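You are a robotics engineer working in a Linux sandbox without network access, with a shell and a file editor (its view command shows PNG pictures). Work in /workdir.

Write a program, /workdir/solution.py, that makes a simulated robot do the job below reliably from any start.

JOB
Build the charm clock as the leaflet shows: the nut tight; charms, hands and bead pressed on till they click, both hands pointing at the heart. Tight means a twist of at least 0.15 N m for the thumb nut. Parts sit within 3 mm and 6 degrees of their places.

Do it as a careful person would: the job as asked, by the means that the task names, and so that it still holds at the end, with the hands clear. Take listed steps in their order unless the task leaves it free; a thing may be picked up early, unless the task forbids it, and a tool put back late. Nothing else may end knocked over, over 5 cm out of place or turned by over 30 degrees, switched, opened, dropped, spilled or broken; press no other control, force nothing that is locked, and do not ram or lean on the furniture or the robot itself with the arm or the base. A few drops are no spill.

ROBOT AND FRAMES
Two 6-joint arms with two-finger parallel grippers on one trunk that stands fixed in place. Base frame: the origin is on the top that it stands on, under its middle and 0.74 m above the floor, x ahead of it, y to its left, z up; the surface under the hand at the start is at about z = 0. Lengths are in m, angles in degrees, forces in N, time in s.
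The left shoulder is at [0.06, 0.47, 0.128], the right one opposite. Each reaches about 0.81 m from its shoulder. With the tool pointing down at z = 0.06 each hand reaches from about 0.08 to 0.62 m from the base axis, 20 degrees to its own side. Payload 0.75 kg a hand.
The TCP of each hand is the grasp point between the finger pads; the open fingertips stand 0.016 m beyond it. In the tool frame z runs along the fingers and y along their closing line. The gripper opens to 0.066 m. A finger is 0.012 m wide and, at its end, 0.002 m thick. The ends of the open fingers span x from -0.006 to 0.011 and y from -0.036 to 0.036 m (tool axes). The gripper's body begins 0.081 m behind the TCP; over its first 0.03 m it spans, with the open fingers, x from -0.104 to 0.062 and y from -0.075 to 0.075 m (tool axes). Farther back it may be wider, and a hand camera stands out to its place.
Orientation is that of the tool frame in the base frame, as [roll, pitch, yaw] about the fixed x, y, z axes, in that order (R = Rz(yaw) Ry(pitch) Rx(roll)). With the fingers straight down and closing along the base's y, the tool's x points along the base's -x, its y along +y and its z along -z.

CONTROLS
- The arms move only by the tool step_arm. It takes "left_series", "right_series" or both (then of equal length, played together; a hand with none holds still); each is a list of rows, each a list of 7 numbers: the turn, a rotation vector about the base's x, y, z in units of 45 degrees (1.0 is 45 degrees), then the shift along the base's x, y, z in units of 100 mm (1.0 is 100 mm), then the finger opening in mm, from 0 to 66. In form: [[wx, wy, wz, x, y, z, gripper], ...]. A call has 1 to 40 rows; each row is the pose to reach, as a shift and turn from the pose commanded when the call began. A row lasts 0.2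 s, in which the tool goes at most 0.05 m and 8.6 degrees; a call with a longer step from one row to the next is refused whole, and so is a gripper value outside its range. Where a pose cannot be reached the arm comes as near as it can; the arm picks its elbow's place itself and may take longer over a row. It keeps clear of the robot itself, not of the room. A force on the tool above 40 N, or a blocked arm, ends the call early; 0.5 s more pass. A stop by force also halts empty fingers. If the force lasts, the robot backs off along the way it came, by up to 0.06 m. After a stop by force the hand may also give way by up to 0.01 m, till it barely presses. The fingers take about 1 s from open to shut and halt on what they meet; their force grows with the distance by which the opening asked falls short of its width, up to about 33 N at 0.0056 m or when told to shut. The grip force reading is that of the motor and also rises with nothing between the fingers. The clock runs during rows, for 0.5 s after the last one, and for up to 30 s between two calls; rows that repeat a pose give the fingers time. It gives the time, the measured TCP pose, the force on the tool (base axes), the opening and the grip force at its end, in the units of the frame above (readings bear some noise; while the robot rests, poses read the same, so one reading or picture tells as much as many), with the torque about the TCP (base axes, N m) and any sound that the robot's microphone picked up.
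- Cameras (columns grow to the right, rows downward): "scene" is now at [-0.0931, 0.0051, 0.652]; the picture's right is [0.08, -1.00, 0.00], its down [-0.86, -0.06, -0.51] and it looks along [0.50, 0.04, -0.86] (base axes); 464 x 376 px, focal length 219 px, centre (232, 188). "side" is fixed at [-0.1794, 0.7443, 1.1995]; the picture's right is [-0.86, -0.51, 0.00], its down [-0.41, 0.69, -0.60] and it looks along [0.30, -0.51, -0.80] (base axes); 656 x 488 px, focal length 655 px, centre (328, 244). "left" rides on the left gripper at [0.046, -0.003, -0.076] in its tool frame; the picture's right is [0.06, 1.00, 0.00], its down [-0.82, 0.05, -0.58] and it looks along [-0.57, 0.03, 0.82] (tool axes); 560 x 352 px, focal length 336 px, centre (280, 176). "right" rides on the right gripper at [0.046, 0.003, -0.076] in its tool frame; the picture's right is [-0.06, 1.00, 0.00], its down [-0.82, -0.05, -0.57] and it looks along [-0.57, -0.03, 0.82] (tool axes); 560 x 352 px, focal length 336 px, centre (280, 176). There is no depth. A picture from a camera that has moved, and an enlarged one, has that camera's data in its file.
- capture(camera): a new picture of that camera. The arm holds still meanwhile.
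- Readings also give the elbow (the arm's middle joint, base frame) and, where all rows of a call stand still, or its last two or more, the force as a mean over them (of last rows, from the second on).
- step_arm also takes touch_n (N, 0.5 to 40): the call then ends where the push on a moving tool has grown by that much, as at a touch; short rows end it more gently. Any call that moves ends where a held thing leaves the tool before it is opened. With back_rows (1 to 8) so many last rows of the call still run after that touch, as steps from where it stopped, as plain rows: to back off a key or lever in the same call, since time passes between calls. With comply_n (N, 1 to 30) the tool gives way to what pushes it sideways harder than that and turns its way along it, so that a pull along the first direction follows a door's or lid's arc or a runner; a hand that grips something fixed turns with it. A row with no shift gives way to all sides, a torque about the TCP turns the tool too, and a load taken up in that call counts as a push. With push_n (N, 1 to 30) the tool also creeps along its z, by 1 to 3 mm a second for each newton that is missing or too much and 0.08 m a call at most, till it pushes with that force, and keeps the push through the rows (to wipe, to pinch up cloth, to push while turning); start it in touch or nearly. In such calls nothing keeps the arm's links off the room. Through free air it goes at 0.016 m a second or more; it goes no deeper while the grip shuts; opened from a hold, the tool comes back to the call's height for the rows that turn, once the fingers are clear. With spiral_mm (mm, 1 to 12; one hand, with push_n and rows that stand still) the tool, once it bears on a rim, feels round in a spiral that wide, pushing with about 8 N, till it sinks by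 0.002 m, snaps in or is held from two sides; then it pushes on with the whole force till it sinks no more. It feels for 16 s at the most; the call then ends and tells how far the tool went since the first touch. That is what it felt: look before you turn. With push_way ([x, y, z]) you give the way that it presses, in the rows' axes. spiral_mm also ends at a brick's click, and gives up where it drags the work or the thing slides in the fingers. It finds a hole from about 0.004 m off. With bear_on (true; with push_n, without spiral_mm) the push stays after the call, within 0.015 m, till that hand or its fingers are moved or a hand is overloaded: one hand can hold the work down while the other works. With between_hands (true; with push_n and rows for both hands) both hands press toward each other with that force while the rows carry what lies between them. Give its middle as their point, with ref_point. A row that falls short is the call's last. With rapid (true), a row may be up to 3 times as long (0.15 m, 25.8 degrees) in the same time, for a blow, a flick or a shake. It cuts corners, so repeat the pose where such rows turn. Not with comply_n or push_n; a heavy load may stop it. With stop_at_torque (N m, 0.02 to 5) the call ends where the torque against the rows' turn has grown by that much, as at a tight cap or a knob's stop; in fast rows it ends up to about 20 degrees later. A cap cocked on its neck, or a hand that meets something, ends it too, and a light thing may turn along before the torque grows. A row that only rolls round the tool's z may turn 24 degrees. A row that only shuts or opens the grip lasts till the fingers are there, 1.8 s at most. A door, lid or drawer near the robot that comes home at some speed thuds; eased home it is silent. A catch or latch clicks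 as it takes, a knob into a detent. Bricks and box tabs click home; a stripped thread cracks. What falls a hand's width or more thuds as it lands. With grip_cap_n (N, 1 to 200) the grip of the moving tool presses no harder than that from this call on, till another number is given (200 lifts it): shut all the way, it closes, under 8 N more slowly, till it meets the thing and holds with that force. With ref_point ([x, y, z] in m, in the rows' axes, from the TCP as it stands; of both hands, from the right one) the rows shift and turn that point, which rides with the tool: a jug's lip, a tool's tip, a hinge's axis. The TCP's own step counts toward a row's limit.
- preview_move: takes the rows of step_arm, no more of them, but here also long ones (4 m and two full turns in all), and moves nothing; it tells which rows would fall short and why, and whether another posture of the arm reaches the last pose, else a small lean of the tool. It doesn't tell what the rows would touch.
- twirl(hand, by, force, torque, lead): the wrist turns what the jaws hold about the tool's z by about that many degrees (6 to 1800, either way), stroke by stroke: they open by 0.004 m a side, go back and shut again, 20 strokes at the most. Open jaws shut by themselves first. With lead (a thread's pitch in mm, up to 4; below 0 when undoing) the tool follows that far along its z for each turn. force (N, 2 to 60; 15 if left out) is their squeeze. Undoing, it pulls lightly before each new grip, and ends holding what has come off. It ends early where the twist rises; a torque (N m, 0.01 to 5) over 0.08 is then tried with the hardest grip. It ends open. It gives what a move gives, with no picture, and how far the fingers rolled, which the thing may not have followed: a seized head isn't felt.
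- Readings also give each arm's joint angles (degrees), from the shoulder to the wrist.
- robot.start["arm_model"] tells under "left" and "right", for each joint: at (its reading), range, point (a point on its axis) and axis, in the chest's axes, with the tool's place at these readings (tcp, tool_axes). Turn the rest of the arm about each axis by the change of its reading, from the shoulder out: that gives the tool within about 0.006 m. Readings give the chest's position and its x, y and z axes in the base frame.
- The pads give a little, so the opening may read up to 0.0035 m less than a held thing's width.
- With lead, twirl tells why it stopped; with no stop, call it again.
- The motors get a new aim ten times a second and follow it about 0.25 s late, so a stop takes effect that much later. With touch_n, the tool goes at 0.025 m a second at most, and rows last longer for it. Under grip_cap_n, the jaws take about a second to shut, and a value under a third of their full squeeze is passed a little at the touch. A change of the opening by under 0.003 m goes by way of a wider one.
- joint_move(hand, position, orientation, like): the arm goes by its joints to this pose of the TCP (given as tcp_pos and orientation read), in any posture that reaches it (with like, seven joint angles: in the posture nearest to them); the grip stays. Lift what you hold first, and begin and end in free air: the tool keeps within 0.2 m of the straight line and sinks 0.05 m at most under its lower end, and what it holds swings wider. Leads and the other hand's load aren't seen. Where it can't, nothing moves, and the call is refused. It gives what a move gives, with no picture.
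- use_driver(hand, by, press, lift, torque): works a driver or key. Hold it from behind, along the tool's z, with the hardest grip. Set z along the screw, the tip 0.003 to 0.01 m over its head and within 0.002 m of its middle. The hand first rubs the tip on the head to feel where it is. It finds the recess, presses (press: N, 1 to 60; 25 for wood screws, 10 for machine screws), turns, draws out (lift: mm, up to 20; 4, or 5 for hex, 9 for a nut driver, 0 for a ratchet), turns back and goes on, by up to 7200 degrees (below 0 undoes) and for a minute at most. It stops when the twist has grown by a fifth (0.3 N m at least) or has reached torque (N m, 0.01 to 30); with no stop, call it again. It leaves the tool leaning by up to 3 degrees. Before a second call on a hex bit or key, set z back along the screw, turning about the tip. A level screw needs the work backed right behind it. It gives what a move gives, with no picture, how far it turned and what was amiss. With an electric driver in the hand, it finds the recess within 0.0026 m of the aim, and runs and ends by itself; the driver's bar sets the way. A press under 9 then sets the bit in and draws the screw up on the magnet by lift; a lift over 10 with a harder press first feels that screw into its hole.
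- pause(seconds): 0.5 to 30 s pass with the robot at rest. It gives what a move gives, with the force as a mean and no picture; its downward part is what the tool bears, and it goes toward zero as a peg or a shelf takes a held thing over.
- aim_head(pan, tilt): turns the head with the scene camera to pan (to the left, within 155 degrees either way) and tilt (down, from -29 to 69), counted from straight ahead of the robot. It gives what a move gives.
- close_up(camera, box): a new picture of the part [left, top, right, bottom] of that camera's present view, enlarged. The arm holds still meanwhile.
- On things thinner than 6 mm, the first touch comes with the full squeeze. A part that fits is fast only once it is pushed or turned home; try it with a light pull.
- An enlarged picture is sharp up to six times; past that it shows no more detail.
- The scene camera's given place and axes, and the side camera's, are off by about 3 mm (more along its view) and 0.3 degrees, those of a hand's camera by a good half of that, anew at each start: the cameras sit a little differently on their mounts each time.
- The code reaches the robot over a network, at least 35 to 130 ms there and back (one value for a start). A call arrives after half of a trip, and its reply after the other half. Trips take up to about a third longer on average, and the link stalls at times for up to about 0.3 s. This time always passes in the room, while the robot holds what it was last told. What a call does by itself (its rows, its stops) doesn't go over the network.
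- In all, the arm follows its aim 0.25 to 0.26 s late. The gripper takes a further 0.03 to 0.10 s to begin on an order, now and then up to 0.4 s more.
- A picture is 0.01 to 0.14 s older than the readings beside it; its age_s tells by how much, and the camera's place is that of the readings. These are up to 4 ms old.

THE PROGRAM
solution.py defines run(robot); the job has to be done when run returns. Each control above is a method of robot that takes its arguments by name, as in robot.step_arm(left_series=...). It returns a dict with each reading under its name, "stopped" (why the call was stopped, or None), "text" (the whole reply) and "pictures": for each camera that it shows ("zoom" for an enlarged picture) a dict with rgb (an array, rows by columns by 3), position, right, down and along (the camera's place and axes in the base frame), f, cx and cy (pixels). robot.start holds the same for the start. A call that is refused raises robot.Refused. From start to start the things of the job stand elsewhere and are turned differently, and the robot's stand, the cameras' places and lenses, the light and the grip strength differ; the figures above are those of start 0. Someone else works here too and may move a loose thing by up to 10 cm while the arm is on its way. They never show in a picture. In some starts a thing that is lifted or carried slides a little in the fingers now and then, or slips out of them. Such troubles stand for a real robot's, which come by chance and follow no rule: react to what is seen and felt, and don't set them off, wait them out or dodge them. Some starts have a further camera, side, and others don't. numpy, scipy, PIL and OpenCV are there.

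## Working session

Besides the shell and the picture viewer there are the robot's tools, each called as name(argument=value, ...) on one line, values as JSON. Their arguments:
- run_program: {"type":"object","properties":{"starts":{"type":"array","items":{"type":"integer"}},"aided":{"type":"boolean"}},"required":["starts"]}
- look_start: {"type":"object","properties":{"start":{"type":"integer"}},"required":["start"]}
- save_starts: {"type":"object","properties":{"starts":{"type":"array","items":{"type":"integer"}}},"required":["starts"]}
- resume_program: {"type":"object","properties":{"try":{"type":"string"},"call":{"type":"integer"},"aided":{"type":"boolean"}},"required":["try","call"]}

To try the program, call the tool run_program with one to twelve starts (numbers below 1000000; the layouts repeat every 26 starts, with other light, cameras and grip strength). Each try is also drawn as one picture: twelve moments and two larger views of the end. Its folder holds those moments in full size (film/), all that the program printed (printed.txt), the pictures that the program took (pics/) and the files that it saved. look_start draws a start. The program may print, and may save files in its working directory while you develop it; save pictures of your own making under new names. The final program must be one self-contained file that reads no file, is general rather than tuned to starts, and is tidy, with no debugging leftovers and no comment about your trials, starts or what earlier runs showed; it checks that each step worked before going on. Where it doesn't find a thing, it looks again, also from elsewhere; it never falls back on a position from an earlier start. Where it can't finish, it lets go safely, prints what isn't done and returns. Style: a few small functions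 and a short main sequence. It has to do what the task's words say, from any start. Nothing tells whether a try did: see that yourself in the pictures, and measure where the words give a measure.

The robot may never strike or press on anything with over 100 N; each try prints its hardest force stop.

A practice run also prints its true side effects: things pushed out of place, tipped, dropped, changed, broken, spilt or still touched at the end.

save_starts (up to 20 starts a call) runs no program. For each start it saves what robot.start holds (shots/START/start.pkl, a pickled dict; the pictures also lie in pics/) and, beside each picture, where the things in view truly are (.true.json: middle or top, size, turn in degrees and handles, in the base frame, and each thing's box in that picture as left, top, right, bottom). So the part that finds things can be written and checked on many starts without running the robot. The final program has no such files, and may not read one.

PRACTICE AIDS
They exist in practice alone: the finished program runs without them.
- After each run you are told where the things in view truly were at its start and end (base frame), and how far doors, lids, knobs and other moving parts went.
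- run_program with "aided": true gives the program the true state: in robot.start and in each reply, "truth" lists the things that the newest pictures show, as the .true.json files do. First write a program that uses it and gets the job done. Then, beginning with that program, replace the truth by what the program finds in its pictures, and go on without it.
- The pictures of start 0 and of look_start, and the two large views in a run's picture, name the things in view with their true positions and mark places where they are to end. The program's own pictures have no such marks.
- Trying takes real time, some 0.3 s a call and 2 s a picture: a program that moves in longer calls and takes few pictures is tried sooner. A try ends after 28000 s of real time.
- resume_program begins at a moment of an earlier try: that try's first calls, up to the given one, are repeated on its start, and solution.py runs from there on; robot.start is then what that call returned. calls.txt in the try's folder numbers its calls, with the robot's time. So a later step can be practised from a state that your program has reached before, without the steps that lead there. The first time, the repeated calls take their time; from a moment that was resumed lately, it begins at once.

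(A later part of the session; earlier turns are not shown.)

```bash
cd /workdir && cat src/c_vision.py src/d_finding.py
```

```text
# ---------------------------------------------------------------- fitting models to pictures

# How much a pixel looks like each colour, from its shares of red, green and blue
# and its brightness. Each rises by about 1 from the surroundings to the thing.
LIKENESS = {
    "blue": lambda r, g, b, v: (b - np.maximum(r, g)) / 0.14,
    "pink": lambda r, g, b, v: np.minimum(r - g, 2.5 * (b - g)) / 0.14,
    "red": lambda r, g, b, v: (r - np.maximum(g, b)) / 0.22,
    "yellow": lambda r, g, b, v: np.minimum(2 * g - r - b, r - b) / 0.16,
    "brass": lambda r, g, b, v: (np.minimum(r, g) - b) / 0.13,
    "orange": lambda r, g, b, v: (r - g) / 0.12,
    "green": lambda r, g, b, v: (g - np.maximum(r, b)) / 0.16,
    "teal": lambda r, g, b, v: (np.minimum(g, b) - r) / 0.14,
    "black": lambda r, g, b, v: -np.log(r * v + 0.05) / 0.6 - np.maximum(r - b, 0) / 0.3,
    "white": lambda r, g, b, v: np.log(np.minimum(np.minimum(r, g), b) * v + 0.05) / 0.3,
}


def likeness(rgb, colour):
    total = rgb.sum(-1) + 0.08
    return LIKENESS[colour](*np.moveaxis(rgb + 0.08 / 3, -1, 0) / total, total)


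class View:
    """A picture and the pose of the camera that took it."""

    def __init__(self, picture, correction=np.eye(4), blockers=()):
        axes = np.stack([picture[k] for k in ("right", "down", "along")], 1)
        self.pose = correction @ pose(Rotation.from_matrix(axes).as_matrix(), picture["position"])
        self.rgb = cv2.GaussianBlur(picture["rgb"].astype(np.float32) / 255, (0, 0), 0.7)
        self.f, self.centre = picture["f"], np.array([picture["cx"], picture["cy"]]) - 0.5
        self.size = np.array(self.rgb.shape[1::-1])
        self.blockers = list(blockers)
        self.maps, self.mask = {}, None

    def local(self, points):
        return (np.asarray(points) - self.pose[:3, 3]) @ self.pose[:3, :3]

    def project(self, points):
        p = self.local(points)
        return self.centre + self.f * p[..., :2] / np.maximum(p[..., 2:], 0.005)

    def on_level(self, pixels, z):
        rays = (pixels - self.centre) / self.f @ self.pose[:3, :2].T + self.pose[:3, 2]
        return self.pose[:3, 3] + rays * (z - self.pose[2, 3]) / np.minimum(rays[..., 2:], -0.05)

    def shows(self, pixels, margin=0):
        return np.all((pixels >= margin) & (pixels <= self.size - 1 - margin), -1)

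    def scale(self, point):
        """Pixels per metre at that point."""
        return self.f / max(self.local(point)[2], 0.03)

    def hidden(self):
        """255 where something stands in the way."""
        if self.mask is None:
            self.mask = np.zeros(self.size[::-1], np.uint8)
            for solid, T in self.blockers:
                paint(self.mask, self, solid, T, 255, grow=3)
        return self.mask

    def likeness(self, colour):
        if colour not in self.maps:
            self.maps[colour] = likeness(self.rgb, colour).astype(np.float32)
        return self.maps[colour]


def sample(image, pixels):
    pixels = pixels.astype(np.float32)
    return cv2.remap(image, pixels[..., 0], pixels[..., 1], cv2.INTER_LINEAR, borderMode=cv2.BORDER_REPLICATE)


def paint(canvas, view, solid, T, value, grow=0):
    """Draws the solid's image."""
    rings = np.round(np.clip(view.project(carry(T, solid.rings)), -9000, 9000) * 16).astype(np.int32)
    if solid.convex:
        shapes = [cv2.convexHull(rings.reshape(-1, 2))]
    else:
        ahead = np.roll(rings, -1, 1)
        sides = np.stack([rings[:-1], ahead[:-1], ahead[1:], rings[1:]], 2)[:1 if T[2, 2] > 0.9 else None]
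        shapes = [*rings, *sides.reshape(-1, 4, 2)]
    for shape in shapes:
        cv2.fillPoly(canvas, [shape], value, cv2.LINE_8, 4)
        if grow:
            cv2.polylines(canvas, [shape], True, value, 2 * grow, cv2.LINE_8, 4)


def outline(view, solids, T):
    """The visible outline: points of the model, their outward normals in the picture, and colours."""
    eye = carry(inv(T), view.pose[:3, 3])
    solids = sorted(solids, key=lambda s: (round(s.rings[0, 0, 2], 4), -norm(s.middle - eye)))
    labels = np.zeros(view.size[::-1], np.uint8)
    for k, solid in enumerate(solids, 1):
        paint(labels, view, solid, T, k)
    labels |= view.hidden()
    colours = np.array([""] + [s.colour for s in solids] + [""] * (255 - len(solids)))
    found = [(np.zeros((0, 3)), np.zeros((0, 2)), colours[:0])]
    for k, solid in enumerate(solids, 1):
        if not solid.colour:
            continue
        points, along, outward = solid.rim(eye)
        pixels, ahead, out = (view.project(carry(T, points + 1e-4 * d)) for d in (0, along, outward))
        normals = (ahead - pixels)[:, ::-1] * [1, -1]
        normals *= np.sign(np.sum(normals * (out - pixels), 1))[:, None] / (norm(normals, axis=1)[:, None] + 1e-12)
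        keep = view.shows(pixels, 5) & (view.local(carry(T, points))[:, 2] > 0.02)
        points, pixels, normals = points[keep], pixels[keep], normals[keep]
        inner, outer = (labels[tuple(np.round(pixels + d * normals).astype(int).T[::-1])] for d in (-1.5, 2.5))
        keep = (colours[inner] == solid.colour) & (outer < k) & (colours[outer] != solid.colour)
        found.append((points[keep], normals[keep], colours[np.full(keep.sum(), k)]))
    return [np.concatenate(column) for column in zip(*found)]


def edge_offsets(view, pixels, normals, colours, reach):
    """How far along each normal the colour's edge lies (pixels), and how clear it is (0 to 1)."""
    step = max(0.5, reach / 16)
    ticks = np.arange(-reach, reach + step / 2, step)
    line = pixels[:, None] + normals[:, None] * ticks[:, None]
    out = normals[:, None]
    fall = np.zeros(line.shape[:2])
    for colour in set(colours):
        mine, span = colours == colour, max(2.5, 1.5 * step)
        image = view.likeness(colour)
        fall[mine] = sample(image, (line - span * out)[mine]) - sample(image, (line + span * out)[mine])
    clear = np.clip(fall * 1.6, 0, 1) * view.shows(line, 2)
    sharp = norm(sample(view.rgb, line - 1.2 * step * out) - sample(view.rgb, line + 1.2 * step * out), axis=-1)
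    score = clear * (sharp + 0.01) * np.exp(-0.5 * (ticks / reach) ** 2)
    best, rows = np.clip(score.argmax(1), 1, len(ticks) - 2), np.arange(len(pixels))
    before, peak, after = (score[rows, best + i] for i in (-1, 0, 1))
    fine = np.clip(0.5 * (after - before) / np.maximum(2 * peak - before - after, 1e-9), -1, 1)
    return ticks[best] + fine * step, clear[rows, best] * (peak >= np.maximum(before, after))


def slide(view, solids, T, reach):
    """Slides the model across the picture to where its outline matches best. Gives the pose and a score."""
    points, normals, colours = outline(view, solids, T)
    if len(points) < 10:
        return T, 0.0
    keep = slice(None, None, 1 + len(points) // 250)
    points, normals, colours = carry(T, points[keep]), normals[keep], colours[keep]
    scale = view.scale(points.mean(0))
    step = max(1.0, reach * scale / 10)
    ticks = np.arange(-int(reach * scale / step), int(reach * scale / step) + 1) * step
    shifts = np.stack(np.meshgrid(ticks, ticks), -1).reshape(-1, 1, 2)
    score = np.zeros(len(shifts))
    for colour in set(colours):
        mine = colours == colour
        pixels, out = view.project(points[mine]) + shifts, normals[mine] * max(2.0, step)
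        fall = sample(view.likeness(colour), pixels - out) - sample(view.likeness(colour), pixels + out)
        score += np.clip(fall, -0.3, 1).sum(1) / len(points)
    best = np.argmax(score * (1 - 0.1 * (norm(shifts[:, 0], axis=1) / (reach * scale)) ** 2))
    return nudged(T, view.pose[:3, :2] @ shifts[best, 0] / scale), score[best]


def fit(views, solids, T, reach, slack, prior=None):
    """Moves the model until its outline lies on the edges in the pictures.

    slack tells how far it may well be from prior: x, y, z and three turns.
    Gives the pose and the share of the outline that found its edge.
    """
    prior = T if prior is None else prior
    stiffness = np.diag(1 / np.square(slack))
    share = 0.0
    for stage in (1, 0.6, 0.35, 0.2, 0.1, 0.1):
        rows = []
        for view in views:
            points, normals, colours = outline(view, solids, T)
            if len(points) < 5:
                continue
            points = carry(T, points)
            pixels, scale = view.project(points), view.scale(points.mean(0))
            span = max(reach * stage * scale, 0.7 * MM * scale, 3.0)
            offsets, clear = edge_offsets(view, pixels, normals, colours, span)
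            moves = [carry(nudged(T, x[:3], x[3:]) @ inv(T), points) for x in np.diag([1e-5] * 3 + [0.01] * 3)]
            slopes = np.sum((view.project(np.array(moves)) - pixels) * normals, -1).T / ([1e-5] * 3 + [0.01] * 3)
            noise = np.hypot(0.5, 0.15 * MM * scale) * np.sqrt(max(1, len(points) / 80))
            rows.append(np.c_[slopes, offsets, clear, np.full((len(points), 2), [max(span / 4, 0.8), noise])])
        if not rows:
            return T, 0.0
        rows = np.vstack(rows)
        slopes, (offsets, clear, spread, noise) = rows[:, :6], rows[:, 6:].T
        x = np.zeros(6)
        for softness in (3, 2, 1, 1, 1):
            weights = clear / (1 + ((offsets - slopes @ x) / (spread * softness)) ** 2) ** 2 / noise ** 2
            x = np.linalg.solve(slopes.T * weights @ slopes + stiffness,
                                slopes.T * weights @ offsets + stiffness @ np.r_[gap(prior, T)])
        T = nudged(T, x[:3], x[3:])
        share = np.mean((clear > 0.3) & (np.abs(offsets - slopes @ x) < 1.8 * spread))
    return T, share




# ---------------------------------------------------------------- finding the parts

# For each kind: its colour, radius and height (mm), and the turn after which it looks the same.
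LOOKS = {
    "case": ("teal", 100, 24, 360), "dial": ("white", 100, 16, 360), "nut": ("brass", 12, 9, 0),
    "heart": ("red", 12, 12, 360), "star": ("yellow", 11, 12, 72),
    "blue flower": ("blue", 14, 12, 72), "pink flower": ("pink", 14, 12, 72),
    "hour hand": ("black", 8, 9, 360), "minute hand": ("orange", 8, 9, 360), "bead": ("green", 8, 12, 0),
}
HUES = {"red": (-10, 14), "orange": (12, 34), "brass": (30, 60), "yellow": (42, 75),
        "green": (80, 150), "blue": (200, 250), "pink": (-65, -9)}

# The sides, as bearings in a part's own frame, on which it stands on edge; and its pitch where it lies on its head.
VALLEYS, ALL_ROUND, BLADE_EDGES = range(18, 360, 72), range(0, 360, 30), (86.5, 273.5)
EDGES = {"nut": ALL_ROUND, "bead": ALL_ROUND, "heart": (0, 135, 225), "star": VALLEYS, "blue flower": VALLEYS,
         "pink flower": VALLEYS, "hour hand": BLADE_EDGES, "minute hand": BLADE_EDGES}
ON_HEAD = {**dict.fromkeys(EDGES, 180), "hour hand": 171.7, "minute hand": 174.5}


def lowest(kind, T):
    points = np.vstack([carry(T, solid.rings).reshape(-1, 3) for solid in MODELS[kind]])
    return points[points[:, 2] < points[:, 2].min() + 0.01 * MM].mean(0)


def middle(kind, T):
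    return carry(T, LOOKS[kind][2] * MM / 2 * UP)


def lying(kind, place, pitch, edge):
    """The pose of a part on a level place, pitched from upright over that edge."""
    T = pose(turn([0, pitch, 0]) @ turn([0, 0, -edge]))
    return place @ nudged(T, -np.r_[middle(kind, T)[:2], lowest(kind, T)[2]])


def place_of(kind, T):
    """The level place under a part."""
    return level(*middle(kind, T)[:2], lowest(kind, T)[2], yaw_of(T))


def contrast(view, colour, inside, outside):
    """How clearly each inner point has more of the colour than its outer one; 0 where that isn't seen."""
    inside, outside = view.project(inside), view.project(outside)
    image, flat = view.likeness(colour), (-1, inside.shape[-2], 2)
    fall = sample(image, inside.reshape(flat)) - sample(image, outside.reshape(flat))
    return np.tanh(np.maximum(fall.reshape(inside.shape[:-1]), -0.3)) * view.shows(inside) * view.shows(outside)


def round_patches(view, kind, z, most):
    """The places at height z where a patch of that kind's colour and size stands out."""
    colour, radius, height, _ = LOOKS[kind]
    pixels = np.stack(np.meshgrid(*(np.arange(0, n, 3) for n in view.size)), -1)
    middles = view.on_level(pixels, z + height * MM / 2)
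    inner, outer = max(0.55 * radius, radius - 14), radius + 4 + 0.4 * min(height, radius)
    score = np.mean([contrast(view, colour, middles + way * inner, middles + way * outer)
                     for way in np.c_[disc(MM, 12), np.zeros(12)]], 0)
    score = cv2.GaussianBlur(score, (0, 0), 1) * (view.hidden()[::3, ::3] == 0)
    score *= np.all(np.abs(middles[..., :2] - [0.3, 0]) < [0.38, 0.7], -1)
    peaks = (score == cv2.dilate(score, np.ones((9, 9)))) & (score > 0.3)
    return [level(x, y, z) for x, y, _ in middles[peaks][np.argsort(-score[peaks])][:most]]


def resemblance(view, kind, T, strict=True):
    """How well the model at T covers a patch of its own colour, from 0 to 1; if strict, also of its own hue."""
    colour, inside, around = LOOKS[kind][0], *np.zeros((2, *view.size[::-1]), np.uint8)
    for solid in MODELS[kind]:
        paint(inside, view, solid, T, 1)
        paint(around, view, solid, T, 1, grow=int(7 * MM * view.scale(T[:3, 3])) + 1)
    seen = (around > 0) & (view.hidden() == 0)
    values, rgb, inside = view.likeness(colour)[seen], view.rgb[seen], inside[seen] > 0
    if min(inside.sum(), (~inside).sum()) < 20:
        return 0.0
    high, low = np.percentile(values[inside], 65), np.median(values[~inside])
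    patch = values > (high + low) / 2
    if high < low + 0.3 or not np.any(patch & inside):
        return 0.0
    hue, strength, _ = cv2.cvtColor(np.median(rgb[patch & inside], 0)[None, None], cv2.COLOR_RGB2HSV)[0, 0]
    first, last = HUES.get(colour, (0, 360))
    if strict and ((hue - first) % 360 > last - first or (strength < 0.15 if colour in HUES else strength > 0.35)):
        return 0.0
    return np.sum(patch & inside) / np.sum(patch | inside)


def refit(view, kind, T):
    """The pose near T that suits the picture, and its score."""
    T, share = fit([view], MODELS[kind], T, 0.002, [0.02, 0.02, 0.004, 1, 1, 20])
    return T, np.sqrt(share) * resemblance(view, kind, T)


def hole_darkness(view, kind, T):
    """How dark the middle is of that face of the part which is turned to the camera."""
    face = LOOKS[kind][2] * (carry(inv(T), view.pose[:3, 3])[2] > 0)
    ring = carry(T, np.c_[disc(7.5 if kind == "nut" else 5.5, 12), np.full(12, face)] * MM)
    return contrast(view, "black", 0.2 * ring + 0.8 * ring.mean(0), ring).mean()


def identify(view, kind, place, reach=0.005, pitch=0, edge=0):
    """Tries that kind's model on a level place, turned every way. Gives the best pose and its score."""
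    solids, period = MODELS[kind], 360 if pitch == 90 else LOOKS[kind][3]
    yaws = np.arange(0, max(period, 1), 2 if "hand" in kind else 18 if period == 72 else 30)
    stance = lying(kind, np.eye(4), pitch, edge)
    poses = [place @ level(0, 0, 0, yaw) @ stance for yaw in yaws]
    if "hand" in kind:
        blades = np.array([carry(T, np.linspace([14, 0, 2], [42, 0, 2], 8) * MM) for T in poses])
        aside = np.array([np.cross(UP, T[:3, 0]) * 9 * MM for T in poses])[:, None]
        clear = np.minimum(*(contrast(view, solids[0].colour, blades, blades + way * aside) for way in (1, -1)))
        poses = [poses[clear.sum(1).argmax()]]
    return refit(view, kind, max((slide(view, solids, T, reach) for T in poses), key=lambda f: f[1])[0])


def how_it_lies(views, kind, place):
    """The pose and score of a part that may lie on its foot, its head or its edge, from views of its place."""
    stances = [(0, 0), (ON_HEAD[kind], 0), *((90, edge) for edge in EDGES[kind] if edge <= LOOKS[kind][3])]
    guesses = [identify(views[0], kind, place, 0.008, *stance)[0] for stance in stances]
    if "hand" not in kind:
        guesses += [nudged(T, 2 * (middle(kind, T) - T[:3, 3]), 180 * UP) for T in guesses[2:]]
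    found = []
    for T in guesses[:1] + guesses[1 + (kind == "nut"):]:
        scores = []
        for view in views:
            T, score = refit(view, kind, slide(view, MODELS[kind], T, 0.008)[0])
            eye = carry(inv(T), view.pose[:3, 3])
            misfit = abs(np.clip(2 * hole_darkness(view, kind, T), 0, 1) - (eye[2] < 0 or kind == "nut"))
            scores.append(score - ("hand" not in kind) * misfit * min(abs(eye[2]) / norm(eye), 0.5) / 2)
        found.append((T, np.mean(scores)))
    return max(found, key=lambda f: f[1])


def recognise(view, kind, place, tumbled):
    """The exact place of a part and its score; only one that may have tumbled is tried in every stance."""
    T, score = identify(view, kind, place)
    score *= kind != "nut" or hole_darkness(view, kind, T) > 0.15
    if tumbled and score < 0.66:
        T, score = how_it_lies([view], kind, place)
    return level(*middle(kind, T)[:2], place[2, 3], yaw_of(T)), score


def spot(view, kind, z, tumbled):
    """The small parts of that kind that lie at height z in the picture, with their scores."""
    found = [recognise(view, kind, place, tumbled) for place in round_patches(view, kind, z, 7)
             if "hand" in kind or resemblance(view, kind, place)]
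    return [(place, score) for place, score in found if score > 0.4]


def find_case(view, T):
    """The case near T, turned by its square movement and its pin."""
    slack = [0.02, 0.02, 0.004, 0.2, 0.2, 5]
    T = fit([view], [SHELL], slide(view, [SHELL], T, 0.02)[0], 0.005, slack)[0]
    T, _ = max((slide(view, [MOVEMENT], nudged(T, degrees=(0, 0, a)), 0.002) for a in range(0, 90, 4)), key=lambda f: f[1])
    T = fit([view], [SHELL, MOVEMENT], T, 0.003, slack)[0]
    pin, *sides = (np.array([np.c_[np.full((4, 2), polar(95 * MM, quarter + a)), np.arange(25, 33, 2) * MM]
                             for quarter in (0, 90, 180, 270)]) for a in (0, 4, -4))
    evidence = sum(contrast(view, "brass", carry(T, pin), carry(T, side)).sum(1) for side in sides)
    return fit([view], MODELS["case"], T @ level(0, 0, 0, 90 * evidence.argmax()), 0.002, slack)


def find_dial(view, T, fitted=()):
    """The dial near T, turned by its pegs, its notch, its figures and the parts fitted to it."""
    plate, marks, slack = MODELS["dial"][:1], [*PEGS, *fitted], [0.02, 0.02, 0.01, 6, 6, 5]
    T = fit([view], plate, slide(view, plate, T, 0.02)[0], 0.012, slack)[0]
    T, _ = max((slide(view, marks, T @ level(0, 0, 0, a), 0.003) for a in range(0, 360 if fitted else 30, 3)), key=lambda f: f[1])
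    T, share = fit([view], [*MODELS["dial"], *fitted], T, 0.004, slack)

    def darkness(hour, x, y):
        points = np.stack(np.meshgrid(np.linspace(*x, 12), np.linspace(*y, 12), 6), -1)[:, :, 0] * MM
        return -sample(view.likeness("white"), view.project(carry(T @ level(0, 0, 0, -30 * hour), points))).mean()

    def evidence(h):
        return (darkness(h, (92, 97), (-3, 3)) - darkness(h, (84, 88), (-3, 3))
                + 3 * darkness(h, (38, 50), (-9, 9)) + sum(darkness(h + k, (38, 50), (-4, 4)) for k in (3, 6, 9)))

    return T @ level(0, 0, 0, 0 if fitted else -30 * max(range(12), key=evidence)), share


def match_clock(view, model, near, reach):
    """The clock within reach of where it was, tried at several turns about the part of it that is in view."""
    marks = [solid for solid in model if solid.middle[2] > 0.026]
    pivot = level(*view.on_level(view.centre, 0.03)[:2])
    starts = [slide(view, model, pivot @ level(0, 0, 0, a) @ inv(pivot) @ near, reach)[0] for a in (0, -5, 5)]
    starts += [slide(view, marks, starts[0] @ level(0, 0, 0, a), 0.004)[0] for a in (0, -5, 5, -10, 10)]
    found = []
    for T in starts:
        T = fit([view], model, T, 0.002 + reach / 6, [0.01, 0.01, 0.005, 100 * reach, 100 * reach, 3])[0]
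        T, share = fit([view], model, T, 0.002, [0.003, 0.003, 0.003, 1, 1, 1.5])
        found.append((T, min(share, 0.25 + fit([view], marks, T, 0.001, [1e-4] * 3 + [0.01] * 3)[1])))
        if found[-1][1] > 0.88:
            break
    return max(found, key=lambda f: f[1] - abs(wrap(yaw_of(f[0]) - yaw_of(near))) / 200)


def find_leaflet(view):
    """The middle of the leaflet's foot, with x toward its back; None if there is none."""
    y, z = np.linspace(-0.2, 0.2, 15), np.linspace(0.01, 0.1, 5)
    inside = np.vstack([np.c_[0 * y + 0.003, y, 0 * y + 0.005], *(np.c_[z * LEAN, 0 * z + s, z] for s in (0.204, -0.204))])
    outside = np.vstack([np.c_[0 * y - 0.008, y, 0 * y], *(np.c_[z * LEAN, 0 * z + s, z] for s in (0.222, -0.222))])
    places = np.stack(np.meshgrid(np.arange(0.3, 0.75, 0.005), np.arange(-0.35, 0.35, 0.01), 0), -1).reshape(-1, 1, 3)
    best = (0.3, None)
    for yaw in np.arange(-30, 31, 2):
        R = turn([0, 0, yaw]).T
        score = contrast(view, "white", places + inside @ R, places + outside @ R).mean(1)
        best = max(best, (score.max(), level(*places[score.argmax(), 0], yaw)), key=lambda found: found[0])
    return best[1]
```

```bash
cd /workdir && cat src/e_robot.py src/f_planning.py
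```

```text
# ---------------------------------------------------------------- the robot

def pointing(heading, tilt=0.0):
    """The tool's axes with the fingers down, leaning out by tilt along heading."""
    return turn([0, 0, heading]) @ turn([0, -tilt, 0]) @ np.diag([-1.0, 1, -1])


def heading_of(T):
    return bearing(T[:2, 1]) - 90


class Link:
    """The robot, its newest readings, and how many parts have been heard to click on and not to pop off."""

    def __init__(self, robot):
        self.robot, self.clicks = robot, 0
        self.note(robot.start)

    def note(self, reply):
        self.now = reply
        self.tcp = {side: pose(Rotation.from_euler("xyz", reply[side + "_orientation"], degrees=True).as_matrix(),
                               reply[side + "_tcp_pos"]) for side in ("left", "right")}

    def call(self, control, **arguments):
        try:
            reply = getattr(self.robot, control)(**arguments)
        except self.robot.Refused as refusal:
            raise Trouble(f"{control} was refused: {refusal}") from None
        if "left_tcp_pos" in reply:
            self.note(reply)
        heard = str(reply.get("heard"))
        self.clicks += heard.count("snap") - heard.count("pop")
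        return reply

    def picture(self, camera):
        return self.call("capture", camera=camera)["pictures"][camera]

    def close_up(self, camera, whole, point, times):
        """An enlarged picture around that point of the whole view."""
        size = np.round(whole.size / times)
        corner = np.round(np.clip(whole.project(point) - size / 2, 0, whole.size - size))
        return self.call("close_up", camera=camera, box=np.r_[corner, corner + size].astype(int).tolist())["pictures"]["zoom"]


class Head:
    def __init__(self, link):
        self.link, self.pan = link, None

    def aim(self, pan=0):
        if pan != self.pan:
            self.link.call("aim_head", pan=pan, tilt=55)
        self.pan, self.whole = pan, View(self.link.picture("scene"))
        return self.whole

    def look(self, point, width, blockers=()):
        """A close view, about width across, of that point."""
        times = np.clip(self.whole.size[0] / (width * self.whole.scale(point)), 1, 6)
        return View(self.link.close_up("scene", self.whole, point, times), blockers=blockers)


class Arm:
    """An arm. Its poses are the readings, corrected by what its camera has shown.

    load is the plan for the part in its fingers; taken and held are that part's first and present pose in the tool frame.
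    """

    def __init__(self, link, side):
        self.link, self.side = link, side
        self.shoulder = np.array([0.06, 0.47 if side == "left" else -0.47, 0.128])
        self.home = pose(pointing(0), (0.33, self.shoulder[1], 0.28))
        self.lean, self.opening = np.zeros(3), 0.066
        self.mount, self.mount_error = None, np.zeros(3)
        self.load, self.taken, self.held, self.mishaps = None, None, None, []

    def distance(self, T):
        return norm(T[:2, 3] - self.shoulder[:2])

    def azimuth(self, T):
        return bearing(T[:3, 3] - 0.2 * T[:3, 2] - self.shoulder)

    def roll(self, T):
        return wrap(heading_of(T) - self.azimuth(T))

    def above(self, T, height):
        """T, raised. Beside the arm's own foot the way up slants outward, since the shoulder overhangs."""
        outward = (T[:3, 3] - self.shoulder) * [1, 1, 0] / self.distance(T)
        return nudged(T, height * (UP + outward * np.interp(self.distance(T), [0.15, 0.19], [0.6, 0])))

    def leaned(self, T, sign=1):
        """The joints' errors mostly turn the tool within the plane of the arm."""
        return nudged(T, degrees=sign * turn([0, 0, self.azimuth(T)]) @ self.lean)

    @property
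    def tool(self):
        return self.leaned(self.link.tcp[self.side])

    @property
    def width(self):
        return self.link.now[self.side + "_width"]

    @property
    def push(self):
        return self.link.now[self.side + "_wrist_force"][2]

    @property
    def twist(self):
        return self.link.now[self.side + "_wrist_torque"][2]

    def way(self, start, goal, step, degrees):
        """Poses from start to goal, on which the wrist stays within its range."""
        spin = self.roll(goal) - self.roll(start) + wrap(self.azimuth(goal) - self.azimuth(start))
        shift, rest = gap(nudged(goal, degrees=-spin * UP), start)
        count = int(max(norm(shift) / step, (abs(spin) + norm(rest)) / degrees)) + 1
        return [nudged(nudged(start, shift * s, rest * s), degrees=spin * s * UP) for s in np.arange(1, count + 1) / count]

    def rows(self, start, path):
        """The path as steps from start. A turn goes on counting beyond 180 degrees."""
        rows, before = [], np.zeros(3)
        for T in path:
            shift, turned = gap(self.leaned(T, -1), self.leaned(start, -1))
            before = min((turned, turned * (1 - 360 / max(norm(turned), 1e-9))), key=lambda v: norm(v - before))
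            rows.append([*(before / 45), *(shift * 10), self.opening / MM])
        return {self.side + "_series": rows}

    def move(self, *goals, opening=None, step=0.04, degrees=8, **options):
        """Goes straight from goal to goal. Tells whether it got there without a stop or a click."""
        self.opening = self.opening if opening is None else min(opening, 0.066)
        start, clicks, path = self.tool, self.link.clicks, []
        for here, goal in zip((start, *goals), goals):
            path += path[-1:] + self.way(here, goal, step, degrees)
        while path:
            count = next((k for k, T in enumerate(path) if k == 40 or norm(gap(T, start)[1]) > 170), len(path))
            if self.link.call("step_arm", **self.rows(start, path[:count]), **options)["stopped"]:
                return False
            start, path = path[count - 1], path[count:]
        return self.link.clicks == clicks

    def rise(self, height):
        self.move(self.above(self.tool, height), step=0.015)

    def unload(self):
        """Takes the push off whatever the hand bears on."""
        for _ in range(5):
            if self.push > 4:
                self.rise((1 + 0.7 * self.push) * MM)

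    def settle(self, goal, within=1.0 * MM, above=1.5 * MM, below=2.5 * MM, slant=2.0, tries=3):
        """Goes to goal from above. The joints stick, so it corrects by the readings, and turns no more than it must."""
        for _ in range(3):
            if gap(goal, self.tool)[0][2] > below:
                self.rise(gap(goal, self.tool)[0][2] + 12 * MM)
        for attempt in range(tries):
            shift, turned = gap(goal, self.tool)
            if attempt and norm(shift[:2]) < within and -shift[2] < above:
                return
            drop = max(-shift[2] if shift[2] > -5 * MM else -0.9 * shift[2] - above / 2, 0)
            turned *= drop > 10 * MM or norm(turned) > slant
            if not self.move(nudged(self.tool, np.r_[shift[:2], -drop], turned), step=0.015) or self.push > 5:
                return

    def twirl(self, degrees, step=20, **options):
        """Rolls the wrist alone, clockwise from above. Tells whether it got there without a stop."""
        count = int(abs(degrees) / step) + 1
        turns = np.outer(np.arange(1, count + 1) * degrees / count / 45, self.link.tcp[self.side][:3, 2])
        rows = [[*turned, 0, 0, 0, self.opening / MM] for turned in turns]
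        return not self.link.call("step_arm", **{self.side + "_series": rows}, **options)["stopped"]

    def grip(self, opening):
        self.move(self.tool, opening=opening)

    def feel_in(self):
        """Feels for the hole in a small spiral, and presses home."""
        self.link.call("step_arm", **self.rows(self.tool, [self.tool] * 3), push_n=12, push_way=[0, 0, -1], spiral_mm=3)

    def release(self, wider=7 * MM):
        """Eases the push without pulling at the part, and opens a little."""
        self.load = None
        if self.push > 6:
            self.rise(0.4 * self.push * MM)
        if not self.opening:
            self.grip(max(self.width, 0.01) + wider)

    def let_go(self, wider=7 * MM):
        self.release(wider)
        self.rise(0.04)

    def holding_at(self, T, height=0.0):
        """The tool's pose that takes the held part to T, or that far above it."""
        return self.above(T @ inv(self.held), height)

    def can_reach(self, *goals):
        """Asks the robot whether it gets through these poses without meeting itself."""
        path = [T for here, goal in zip((self.tool, *goals), goals) for T in self.way(here, goal, 0.3, 80)]
        return "short" not in self.link.call("preview_move", **self.rows(self.tool, path))["text"]

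    def look(self, point=None, times=1):
        """What the hand camera sees; enlarged around a point, if one is given."""
        picture = self.link.close_up(self.side, self.seen, point, times) if times > 1 else self.link.picture(self.side)
        view = View(picture)
        if self.mount is None:
            self.mount = inv(self.link.tcp[self.side]) @ view.pose
        self.link.tcp[self.side] = view.pose @ inv(self.mount)
        view.pose = self.tool @ nudged(self.mount, self.mount_error)
        view.blockers = [(solid, self.tool) for solid in knuckles(self.width) + fingers(self.width)]
        if times == 1:
            self.seen = view
        return view

    def find_fingers(self):
        """Learns from the outline of the fingers where the camera really sits."""
        view, model = self.look(), fingers(self.width)
        view.blockers = view.blockers[:2]
        T = slide(view, model, self.tool, 0.005)[0]
        T, share = fit([view], model, T, 0.003, [0.004, 0.004, 0.004, 0.05, 0.05, 0.05], self.tool)
        if share > 0.5:
            self.mount_error = self.mount_error - (inv(self.tool) @ T)[:3, 3]


# ---------------------------------------------------------------- choosing a grip

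# For each kind: the headings at which the fingers hold it well, and the outline (mm) that they close on.
ANY, ACROSS_TIPS = range(0, 360, 15), range(0, 360, 36)
ALONG_BLADE = (0, 20, -20, 40, -40, 180, 160, -160, 140, -140)
GRIPS = {"dial": (ANY, disc(18)), "nut": (ANY, disc(11.5)), "bead": (ANY, disc(8)),
         "heart": ((0, 43, 90, 137, 180, 223, 270, 317), HEART), "star": (ACROSS_TIPS, STAR),
         "blue flower": (ACROSS_TIPS, FLOWER), "pink flower": (ACROSS_TIPS, FLOWER),
         "hour hand": (ALONG_BLADE, disc(8)), "minute hand": (ALONG_BLADE, disc(8))}
TILTS = (0, 10, 20, 28, -12, -22, -32)
OVERHANG = {"dial": 0.11, "hour hand": 0.05, "minute hand": 0.07}
HOPELESS, DETOUR = 100.0, 5.0


def sides(kind, heading):
    """Where the fingers meet the part, along their closing line."""
    reach = GRIPS[kind][1] @ polar(MM, heading + 90)
    return reach.min(), reach.max()


def grip_on(kind, heading, tilt):
    """The tool's pose in the part's frame: the pads across its axis, the fingertips 3 mm above its foot."""
    R = pointing(heading, tilt)
    height = (6 if kind == "dial" else 0) + 3 + 5 * abs(R[2, 0]) - 3 * R[2, 2]
    return pose(R, (height * UP - R @ [2 if kind == "nut" else 3, 0, 12.6]) * MM + R[:, 1] * np.mean(sides(kind, heading)))


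def tumbled_grip(kind, pitch, edge, heading, tilt):
    """The same for a part that lies pitched over that edge: the pads on its widest place, closing along the axis of its pitch."""
    R = turn([0, 0, edge]) @ turn([0, -pitch, 0]) @ pointing(heading, tilt)
    widest = 4.5 if kind == "star" else 2.5 if "flower" in kind else 0
    height = LOOKS[kind][2] - 5.5 - abs(tilt) / 15 if pitch > 90 else 10 if "hand" in kind else 5
    pads = np.r_[polar(-widest * MM, edge) + polar(np.mean(sides(kind, edge)), edge + 90), height * MM]
    return pose(R, pads - R @ [3, 0, 12.6] * MM)


def gripper_points(opening):
    """Points on the fingers, the camera and the underside of the gripper's body, in the tool frame."""
    wedges = np.array([finger.rings for finger in fingers(opening)])
    wedges = np.concatenate([wedges, (wedges + np.roll(wedges, 1, 2)) / 2], 2)
    share = np.linspace(0, 1, 13)[:, None, None, None] ** 1.5
    grids = [np.meshgrid(np.linspace(-0.104, 0.062, 12), np.linspace(-0.075, 0.075, 11), -0.081),
             np.meshgrid([0.05, 0.064], np.linspace(-0.025, 0.025, 6), -0.064)]
    return np.vstack([(wedges[:, 0] * share + wedges[:, 1] * (1 - share)).reshape(-1, 3),
                      *(np.stack(grid, -1).reshape(-1, 3) for grid in grids)])


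def posts(kind, T):
    """Upright cylinders (x, y, radius, top) that enclose a part."""
    _, radius, height, _ = LOOKS[kind]
    found = [[*T[:2, 3], (15 if radius in range(11, 15) and kind != "nut" else radius) * MM, T[2, 3] + height * MM]]
    if "hand" in kind:
        found += [[*carry(T, [x, 0, 0])[:2], 6 * MM, T[2, 3] + 2.5 * MM]
                  for x in np.arange(0.014, MODELS[kind][0].rings[..., 0].max(), 0.008)]
    return found


def apart_from(obstacles, T):
    """The posts without those that a part at T stands for or sits on."""
    own = (norm(obstacles[:, :2] - T[:2, 3], axis=1) < 6 * MM) & (obstacles[:, 3] > T[2, 3] + MM)
    return obstacles[~own]


def room(points, obstacles, leaflet):
    """The least distance from the points to the posts and to the leaflet."""
    beside = norm(points[:, None, :2] - obstacles[:, :2], axis=-1) - obstacles[:, 2]
    least = np.maximum(beside, points[:, None, 2] - obstacles[:, 3]).min()
    if leaflet is not None:
        x, y, z = carry(inv(leaflet), points).T
        least = min(least, np.maximum((z * LEAN - x) * 0.87, np.abs(y) - 0.215).min() - 0.008)
    return least


def strain(arm, T):
    """How near a pose takes the arm to the ends of its reach and of its wrist's range."""
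    wrist = arm.leaned(T, -1)[:3, 2] * -0.2 + T[:3, 3] - arm.shoulder
    span = norm(wrist + 0.025 * UP)
    if span > 0.604 or norm(wrist[:2]) < 0.06:
        return HOPELESS + 100 * span
    along = wrist / norm(wrist)
    across = UP - along * along[2]
    forearm = wrist / 2 - across / norm(across) * np.sqrt(0.305 ** 2 - wrist @ wrist / 4)
    bend = np.degrees(np.arccos(forearm @ T[:3, 2] / norm(forearm)))
    hinge = np.cross(forearm, T[:3, 2])
    roll = max(abs(bearing([hinge @ T[:3, 1], hinge @ T[:3, 0]])), abs(arm.roll(T)))
    if bend > 120 or roll > 166:
        return HOPELESS
    return sum(max(0, excess) ** 2 for excess in ((span - 0.55) / 0.018, (roll - 130) / 25, (bend - 105) / 10))


def awkwardness(arm, T, points, obstacles, leaflet):
    cost = strain(arm, T)
    if cost >= HOPELESS:
        return cost
    spare = room(carry(T, points), obstacles, leaflet)
    cost += 3 * sum(norm(shift[:2]) < 0.03 and norm(turned) < 15 for shift, turned in (gap(T, M) for M in arm.mishaps))
    return cost + (max(0, 9 * MM - spare) / (3 * MM)) ** 2 + (spare < 0) * 20 + (spare < -4 * MM) * HOPELESS


@dataclass
class Plan:
    cost: float
    arm: Arm
    kind: str
    part: np.ndarray
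    goal: np.ndarray
    grip: np.ndarray
    spin: float

    @property
    def width(self):
        return np.ptp(sides(self.kind, heading_of(self.grip)))


def plans(arm, kind, part, goal, obstacles, leaflet):
    """The ways of taking the part to its goal with that arm; spin is a turn of the part that doesn't show."""
    headings, width = GRIPS[kind][0], np.ptp(sides(kind, GRIPS[kind][0][0]))
    spins = np.arange(0, 360, LOOKS[kind][3] or 15)
    wide, narrow = gripper_points(width + 14 * MM), gripper_points(width + 5 * MM)
    at_part, at_goal = apart_from(obstacles, part), apart_from(obstacles, goal)
    for tilt in TILTS:
        putting = functools.cache(lambda h: awkwardness(arm, goal @ grip_on(kind, h, tilt), narrow, at_goal, leaflet))
        for heading in headings:
            grip = grip_on(kind, heading, tilt)
            taking = awkwardness(arm, part @ grip, wide, at_part, leaflet)
            if taking < HOPELESS:
                for spin in spins:
                    turning = abs(arm.roll(goal @ level(0, 0, 0, spin) @ grip) - arm.roll(part @ grip)) / 300
                    cost = taking + putting((heading + spin) % 360) + turning + (tilt / (14 if tilt > 0 else 10)) ** 2
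                    yield Plan(cost, arm, kind, part, goal, grip, spin)
```

```bash
cd /workdir && cat src/g_bench.py src/i_main.py
```

```text
# ---------------------------------------------------------------- what is known about the table

@dataclass(eq=False)
class Step:
    name: str
    kind: str
    place: np.ndarray


# The leaflet's steps in their order: each part and its place on the clock.
CHARMS = [("heart", 12), ("star", 3), ("star", 6), ("star", 9),
          *(("blue flower", hour) for hour in (1, 4, 7, 10)), *(("pink flower", hour) for hour in (2, 5, 8, 11))]
STEPS = [*(Step(kind, kind, level(0, 0, z * MM)) for kind, z in (("dial", 24), ("nut", 40))),
         *(Step(f"{kind} at {hour}", kind, hour_place(hour, 30 * MM)) for kind, hour in CHARMS),
         *(Step(kind, kind, level(0, 0, z * MM)) for kind, z in (("hour hand", 49), ("minute hand", 58), ("bead", 67)))]
TILES = [(0.47, 0.45), (0.47, 0.0), (0.47, -0.45), (0.14, 0.34), (0.14, 0.0), (0.14, -0.34)]


class Bench:
    """The robot's arms and head, the clock with the steps done so far, and the loose parts."""

    def __init__(self, robot):
        self.link = Link(robot)
        self.head, self.arms = Head(self.link), [Arm(self.link, side) for side in ("right", "left")]
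        self.clock, self.leaflet, self.table = None, None, None
        self.done, self.nut_started, self.strokes = [], False, 0
        self.loose, self.tumbled, self.doubted, self.trued = {}, set(), collections.Counter(), set()

    @property
    def left_to_do(self):
        return [step for step in STEPS if step not in self.done]

    def clock_model(self):
        return [SHELL, NOTCH_PIN, *SPINDLE, *(solid.at(step.place) for step in self.done for solid in MODELS[step.kind])]

    def obstacles(self, but=None):
        found = [[*self.clock[:2, 3], radius * MM, top * MM] for radius, top in ((100, 26), (18, 40), (8, 76))]
        found += [[*(self.clock @ hour_place(hour, 0))[:2, 3], 3 * MM, 33 * MM] for hour in range(12)]
        things = [(step.kind, self.clock @ step.place) for step in self.done[1:]]
        things += [(kind, T) for kind, poses in self.loose.items() for T in poses if T is not but]
        return np.array(found + [post for kind, T in things for post in posts(kind, T)])

    def nearest_arm(self, T):
        return min(self.arms, key=lambda arm: arm.distance(T))

    def route(self, arm, goal):
        """The way up, across and down to goal, clear of the clock, the leaflet, the robot's trunk and the arm's own foot."""
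        start, ends = arm.tool, []
        overhang = 0.13 if min(tilt_of(start), tilt_of(goal)) < 143.5 else OVERHANG.get(arm.load and arm.load.kind, 0)
        line = np.linspace(start[:2, 3], goal[:2, 3], 30)
        passing = 0 if self.clock is None else norm(line - self.clock[:2, 3], axis=1).min() - overhang
        height = 0.2 * overhang + (0.11 if passing < 0.055 else 0.078 if passing < 0.14 or not arm.load else 0.06)
        for T in (start, goal):
            over = arm.above(T, max(height - T[2, 3], 0))
            out = nudged(over, (over[:3, 3] - arm.shoulder) * [1, 1, 0] * max(0.22 / arm.distance(over) - 1, 0))
            x = max(out[0, 3], 0.15)
            if self.leaflet is not None:
                x = min(x, out[0, 3] - carry(inv(self.leaflet), out[:3, 3])[0] - 0.06 - overhang)
            stops = [T, over, out, nudged(out, (x - out[0, 3], 0, 0))]
            ends.append([stop for last, stop in zip(stops, stops[1:]) if norm(gap(stop, last)[0]) > 5 * MM])
        return [*ends[0], *ends[1][::-1], goal]

    def travel(self, arm, goal, opening=None):
        if not arm.move(*self.route(arm, goal), opening=opening, step=0.025 if arm.load else 0.04):
            raise Trouble(f"the {arm.load.kind} slipped out" if arm.load and arm.width < 8 * MM else "the arm was stopped")

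    def park(self, *arms):
        for arm in arms or self.arms:
            if norm(gap(arm.home, arm.tool)[0]) > 0.04:
                self.travel(arm, arm.home)

    def hover(self, arm, point, height, aside=0):
        """Takes the hand camera over that point, or as near as the arm reaches, facing away from the shoulder or aside."""
        heading = bearing(point[:2] - arm.shoulder[:2]) + aside
        toward = point[:2] - polar(0.05, heading) - arm.shoulder[:2]
        point = arm.shoulder[:2] + polar(np.clip(norm(toward), 0.2, 0.54), bearing(toward))
        self.travel(arm, pose(pointing(heading, 0 if aside else 10), (*point, height)), opening=0.066)
        return arm.look()

    def use(self, arm):
        """Clears the way for that arm; before its first work it learns its lean from the clock."""
        self.park(*(other for other in self.arms if other is not arm))
        if arm.side not in self.trued and self.done:
            self.see_clock(arm, self.hover(arm, self.clock[:3, 3], 0.16), 0.03)
            self.trued.add(arm.side)

    def see_clock(self, arm, view, reach):
        """Fits the clock in a hand camera's view. Since it stands level, any slant is the arm's lean."""
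        T, share = match_clock(view, self.clock_model(), self.clock, reach)
        if share < 0.7:
            T, share = match_clock(view, self.clock_model(), self.clock, 0.03)
        if share < 0.6 or tilt_of(T) > 10 or abs(T[2, 3]) > 0.025:
            raise Trouble("the clock is not where it was")
        before = arm.tool
        arm.lean = arm.lean + turn([0, 0, -arm.azimuth(before)]) @ righting(T)
        self.clock = arm.tool @ inv(before) @ T

    def follow_clock(self, view):
        """Small corrections from close by, where the fingers hide most of the pegs."""
        T, share = fit([view], self.clock_model(), self.clock, 0.002, [0.002, 0.002, 0.001, 0.1, 0.1, 0.2])
        if share > 0.6:
            self.clock = level(*T[:3, 3], yaw_of(T))

    def find_big(self, kind, z=0.0):
        """The case or the dial, by the head camera."""
        fitted = [solid.at(inv(STEPS[0].place) @ step.place) for step in self.done[2:] for solid in MODELS[step.kind]]
        for pan in (0, 30, -30):
            whole = self.head.aim(pan)
            whole.blockers = [(LEAFLET, self.leaflet)] * (self.leaflet is not None)
            for T in round_patches(whole, kind, z, 3):
                view = self.head.look(T[:3, 3], 0.31)
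                T, share = find_dial(view, T, fitted) if kind == "dial" else find_case(view, T)
                if share > 0.7:
                    return T
        raise Trouble(f"the {kind} was not found")

    def find_clock(self):
        self.park()
        if self.leaflet is None:
            self.leaflet = find_leaflet(self.head.aim())
        T = self.find_big("dial", 0.024) if self.done else self.find_big("case")
        self.clock, self.loose = level(*T[:2, 3], 0, yaw_of(T)), {}

    def table_views(self):
        """Ever more pictures in which a loose part may show, each with the height at which it would lie."""
        clock = [(solid, self.clock) for solid in self.clock_model()] + [(LEAFLET, self.leaflet)] * (self.leaflet is not None)
        on_clock = [pair for pair in clock if pair[0].middle[2] > 0.031]
        for pan in (0, 35, -35):
            whole = self.head.aim(pan)
            self.table = self.table if pan else whole
            points = [turn([0, 0, pan]) @ (x, y, 0) for x, y in TILES]
            yield [(self.head.look(point, 0.37 + 0.38 * x, clock), 0.0) for point, (x, _) in zip(points, TILES)]
            if not pan:
                yield [(self.head.look(self.clock[:3, 3], 0.26, on_clock), 0.03)]
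        for arm in self.arms:
            for x, y in ((0.25, 0.3), (0.45, 0.3), (0.45, 0.05), (0.22, 0.05)):
                view = self.hover(arm, np.array([x, y * np.sign(arm.shoulder[1])]), 0.2)
                view.blockers += clock
                yield [(view, 0.0)]
            self.park(arm)

    def survey(self, needed):
        """Looks for all the loose parts, and goes on looking until there is one of the needed kind."""
        self.park()
        wanted = collections.Counter(step.kind for step in self.left_to_do if step.kind != "nut" or not self.nut_started)
        wanted -= collections.Counter(arm.load.kind for arm in self.arms if arm.load)
        self.loose = {kind: [] for kind in wanted}
        for views in self.table_views():
            missing = [kind for kind in wanted if len(self.loose[kind]) < wanted[kind]]
            found = [(score, kind, T) for kind in missing for view, z in views
                     for T, score in spot(view, kind, z, kind in self.tumbled)]
            for score, kind, T in sorted(found, key=lambda f: -f[0]):
                taken = any(norm(T[:2, 3] - other[:2, 3]) < 0.014 for poses in self.loose.values() for other in poses)
                if taken or len(self.loose[kind]) == wanted[kind]:
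                    continue
                if len(views) > 1 and (score < 0.66 or "hand" in kind):
                    T, score = recognise(self.head.look(T[:3, 3], 0.2), kind, T, kind in self.tumbled)
                if score > 0.6:
                    self.loose[kind].append(T)
            if needed is None or self.loose[needed]:
                return
        raise Trouble(f"no loose {needed} was found")

    def clutter(self, points):
        """How little the table looks bare under these points."""
        colours = sample(self.table.rgb, self.table.project(points * [1, 1, 0])[None])[0]
        usual = np.median(colours, 0)
        return (norm(colours - usual, axis=1).max() / norm(usual) / 0.15) ** 2

    def free_spots(self, kind, arms, near):
        """Places on the table, beginning with the bare ones where these arms work with ease."""
        radius, obstacles = max(0.04, OVERHANG.get(kind, 0) + 0.005), self.obstacles()
        patch = np.vstack([np.c_[disc(r, 60), np.zeros(60)] for r in np.arange(0, radius, 0.004)])

        def cost(T):
            crowded = room(carry(T, patch), obstacles, self.leaflet) < 0.01 or norm(T[:2, 3] - self.clock[:2, 3]) < 0.165
            reach = sum(max(0, abs(arm.distance(T) - 0.4) - 0.1) ** 2 for arm in arms) / 0.06 ** 2
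            return self.clutter(carry(T, patch)) + HOPELESS * crowded + reach + 3 * norm(T[:2, 3] - near[:2, 3])

        return sorted((level(x, y) for x in np.arange(0.15, 0.46, 0.025) for y in np.arange(-0.4, 0.41, 0.025)), key=cost)


# ---------------------------------------------------------------- the whole job

def likeness_in_place(bench):
    """How well each part that was pressed on shows in its place, by the head camera."""
    view, scores = bench.head.look(bench.clock[:3, 3] + 0.03 * UP, 0.24), {}
    for step in bench.done[2:]:
        view.blockers = [(solid, bench.clock @ other.place) for other in bench.done
                         if other.place[2, 3] > step.place[2, 3] for solid in MODELS[other.kind]]
        view.mask = None
        scores[step] = resemblance(view, step.kind, slide(view, MODELS[step.kind], bench.clock @ step.place, 0.002)[0])
    return scores


def recount(bench, last):
    """Brings the steps done into line with the clicks and pops that were heard.

    A part that popped is missing from its place or else lies loose on it, most likely near the last step's.
    """
    popped = len(bench.done[2:]) - bench.link.clicks
    if popped < 0:
        bench.done += bench.left_to_do[:1]
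    if popped > 0:
        scores = likeness_in_place(bench)
        suspects = sorted(scores, key=lambda step: (scores[step] > 0.45, bench.doubted[step], step is last,
                                                    norm(gap(step.place, last.place)[0])))
        bench.doubted.update(suspects[:popped])
        bench.done = [step for step in bench.done if step not in suspects[:popped]]


def look_in_place(bench, step):
    """Notes whether the step's part already lies on its peg or on the spindle."""
    place = bench.clock @ step.place
    view = bench.head.look(place[:3, 3], 0.14)
    if step.kind == "nut":
        T = slide(view, MODELS["nut"], nudged(place, 4 * MM * UP), 0.004)[0]
        bench.nut_started = resemblance(view, "nut", T, strict=False) > 0.5
    elif step.kind != "dial":
        T, score = identify(view, step.kind, place)
        if score > 0.55:
            bench.loose[step.kind] = [level(*place[:3, 3], yaw_of(T))]


def put_aside(bench, arm):
    """Lays the held part on a bare place."""
    if arm.load.kind == "dial":
        return set_down(bench, arm, arm.load.part)
    bench.survey(None)
    spot = bench.free_spots(arm.load.kind, [arm], arm.load.part)[0]
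    stance = inv(place_of(arm.load.kind, arm.load.part)) @ arm.load.part
    set_down(bench, arm, min((spot @ level(0, 0, 0, yaw) @ stance for yaw in ALL_ROUND),
                             key=lambda T: strain(arm, arm.holding_at(T)) + abs(arm.roll(arm.holding_at(T))) / 300))


def take_stock(bench, last):
    """Frees the hands, finds the clock anew and sees how far the job has got."""
    for arm in bench.arms:
        arm.unload()
        if not arm.opening and (arm.load is None or arm.width < 8 * MM):
            arm.let_go()
    bench.find_clock()
    recount(bench, last)
    for arm in bench.arms:
        if arm.load:
            put_aside(bench, arm)
    bench.park()
    if bench.left_to_do:
        look_in_place(bench, bench.left_to_do[0])


def build(bench):
    """Works through the leaflet; after a trouble it takes stock and tries again."""
    tries, unsure, step = collections.Counter(), True, STEPS[0]
    while (bench.left_to_do or unsure) and tries[step] < 10:
        try:
            if unsure:
                take_stock(bench, step)
                unsure = False
                continue
            step = bench.left_to_do[0]
            {"dial": seat_dial, "nut": fasten_nut}.get(step.kind, press_fit)(bench, step)
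            bench.done.append(step)
            unsure = step.kind in ("nut", "bead") or len(bench.done[2:]) > bench.link.clicks
        except Trouble as trouble:
            print(f"{step.name}: {trouble}")
            bench.tumbled |= {step.kind} & EDGES.keys()
            for arm in bench.arms:
                arm.mishaps.append(arm.tool)
            unsure = True
        tries[step] += 1


def withdraw(bench):
    """Puts back what is still in the fingers and takes the hands clear."""
    for arm in bench.arms:
        with contextlib.suppress(Trouble):
            if arm.load:
                set_down(bench, arm, arm.load.part)
        with contextlib.suppress(Trouble):
            if not arm.opening:
                arm.let_go()
            bench.park(arm)


def run(robot):
    bench = Bench(robot)
    with contextlib.suppress(Trouble):
        bench.park()
        for arm in bench.arms:
            arm.find_fingers()
    build(bench)
    withdraw(bench)
    left = [step.name for step in bench.left_to_do]
    print("Not done: " + ", ".join(left) if left else "The clock is built.")
```

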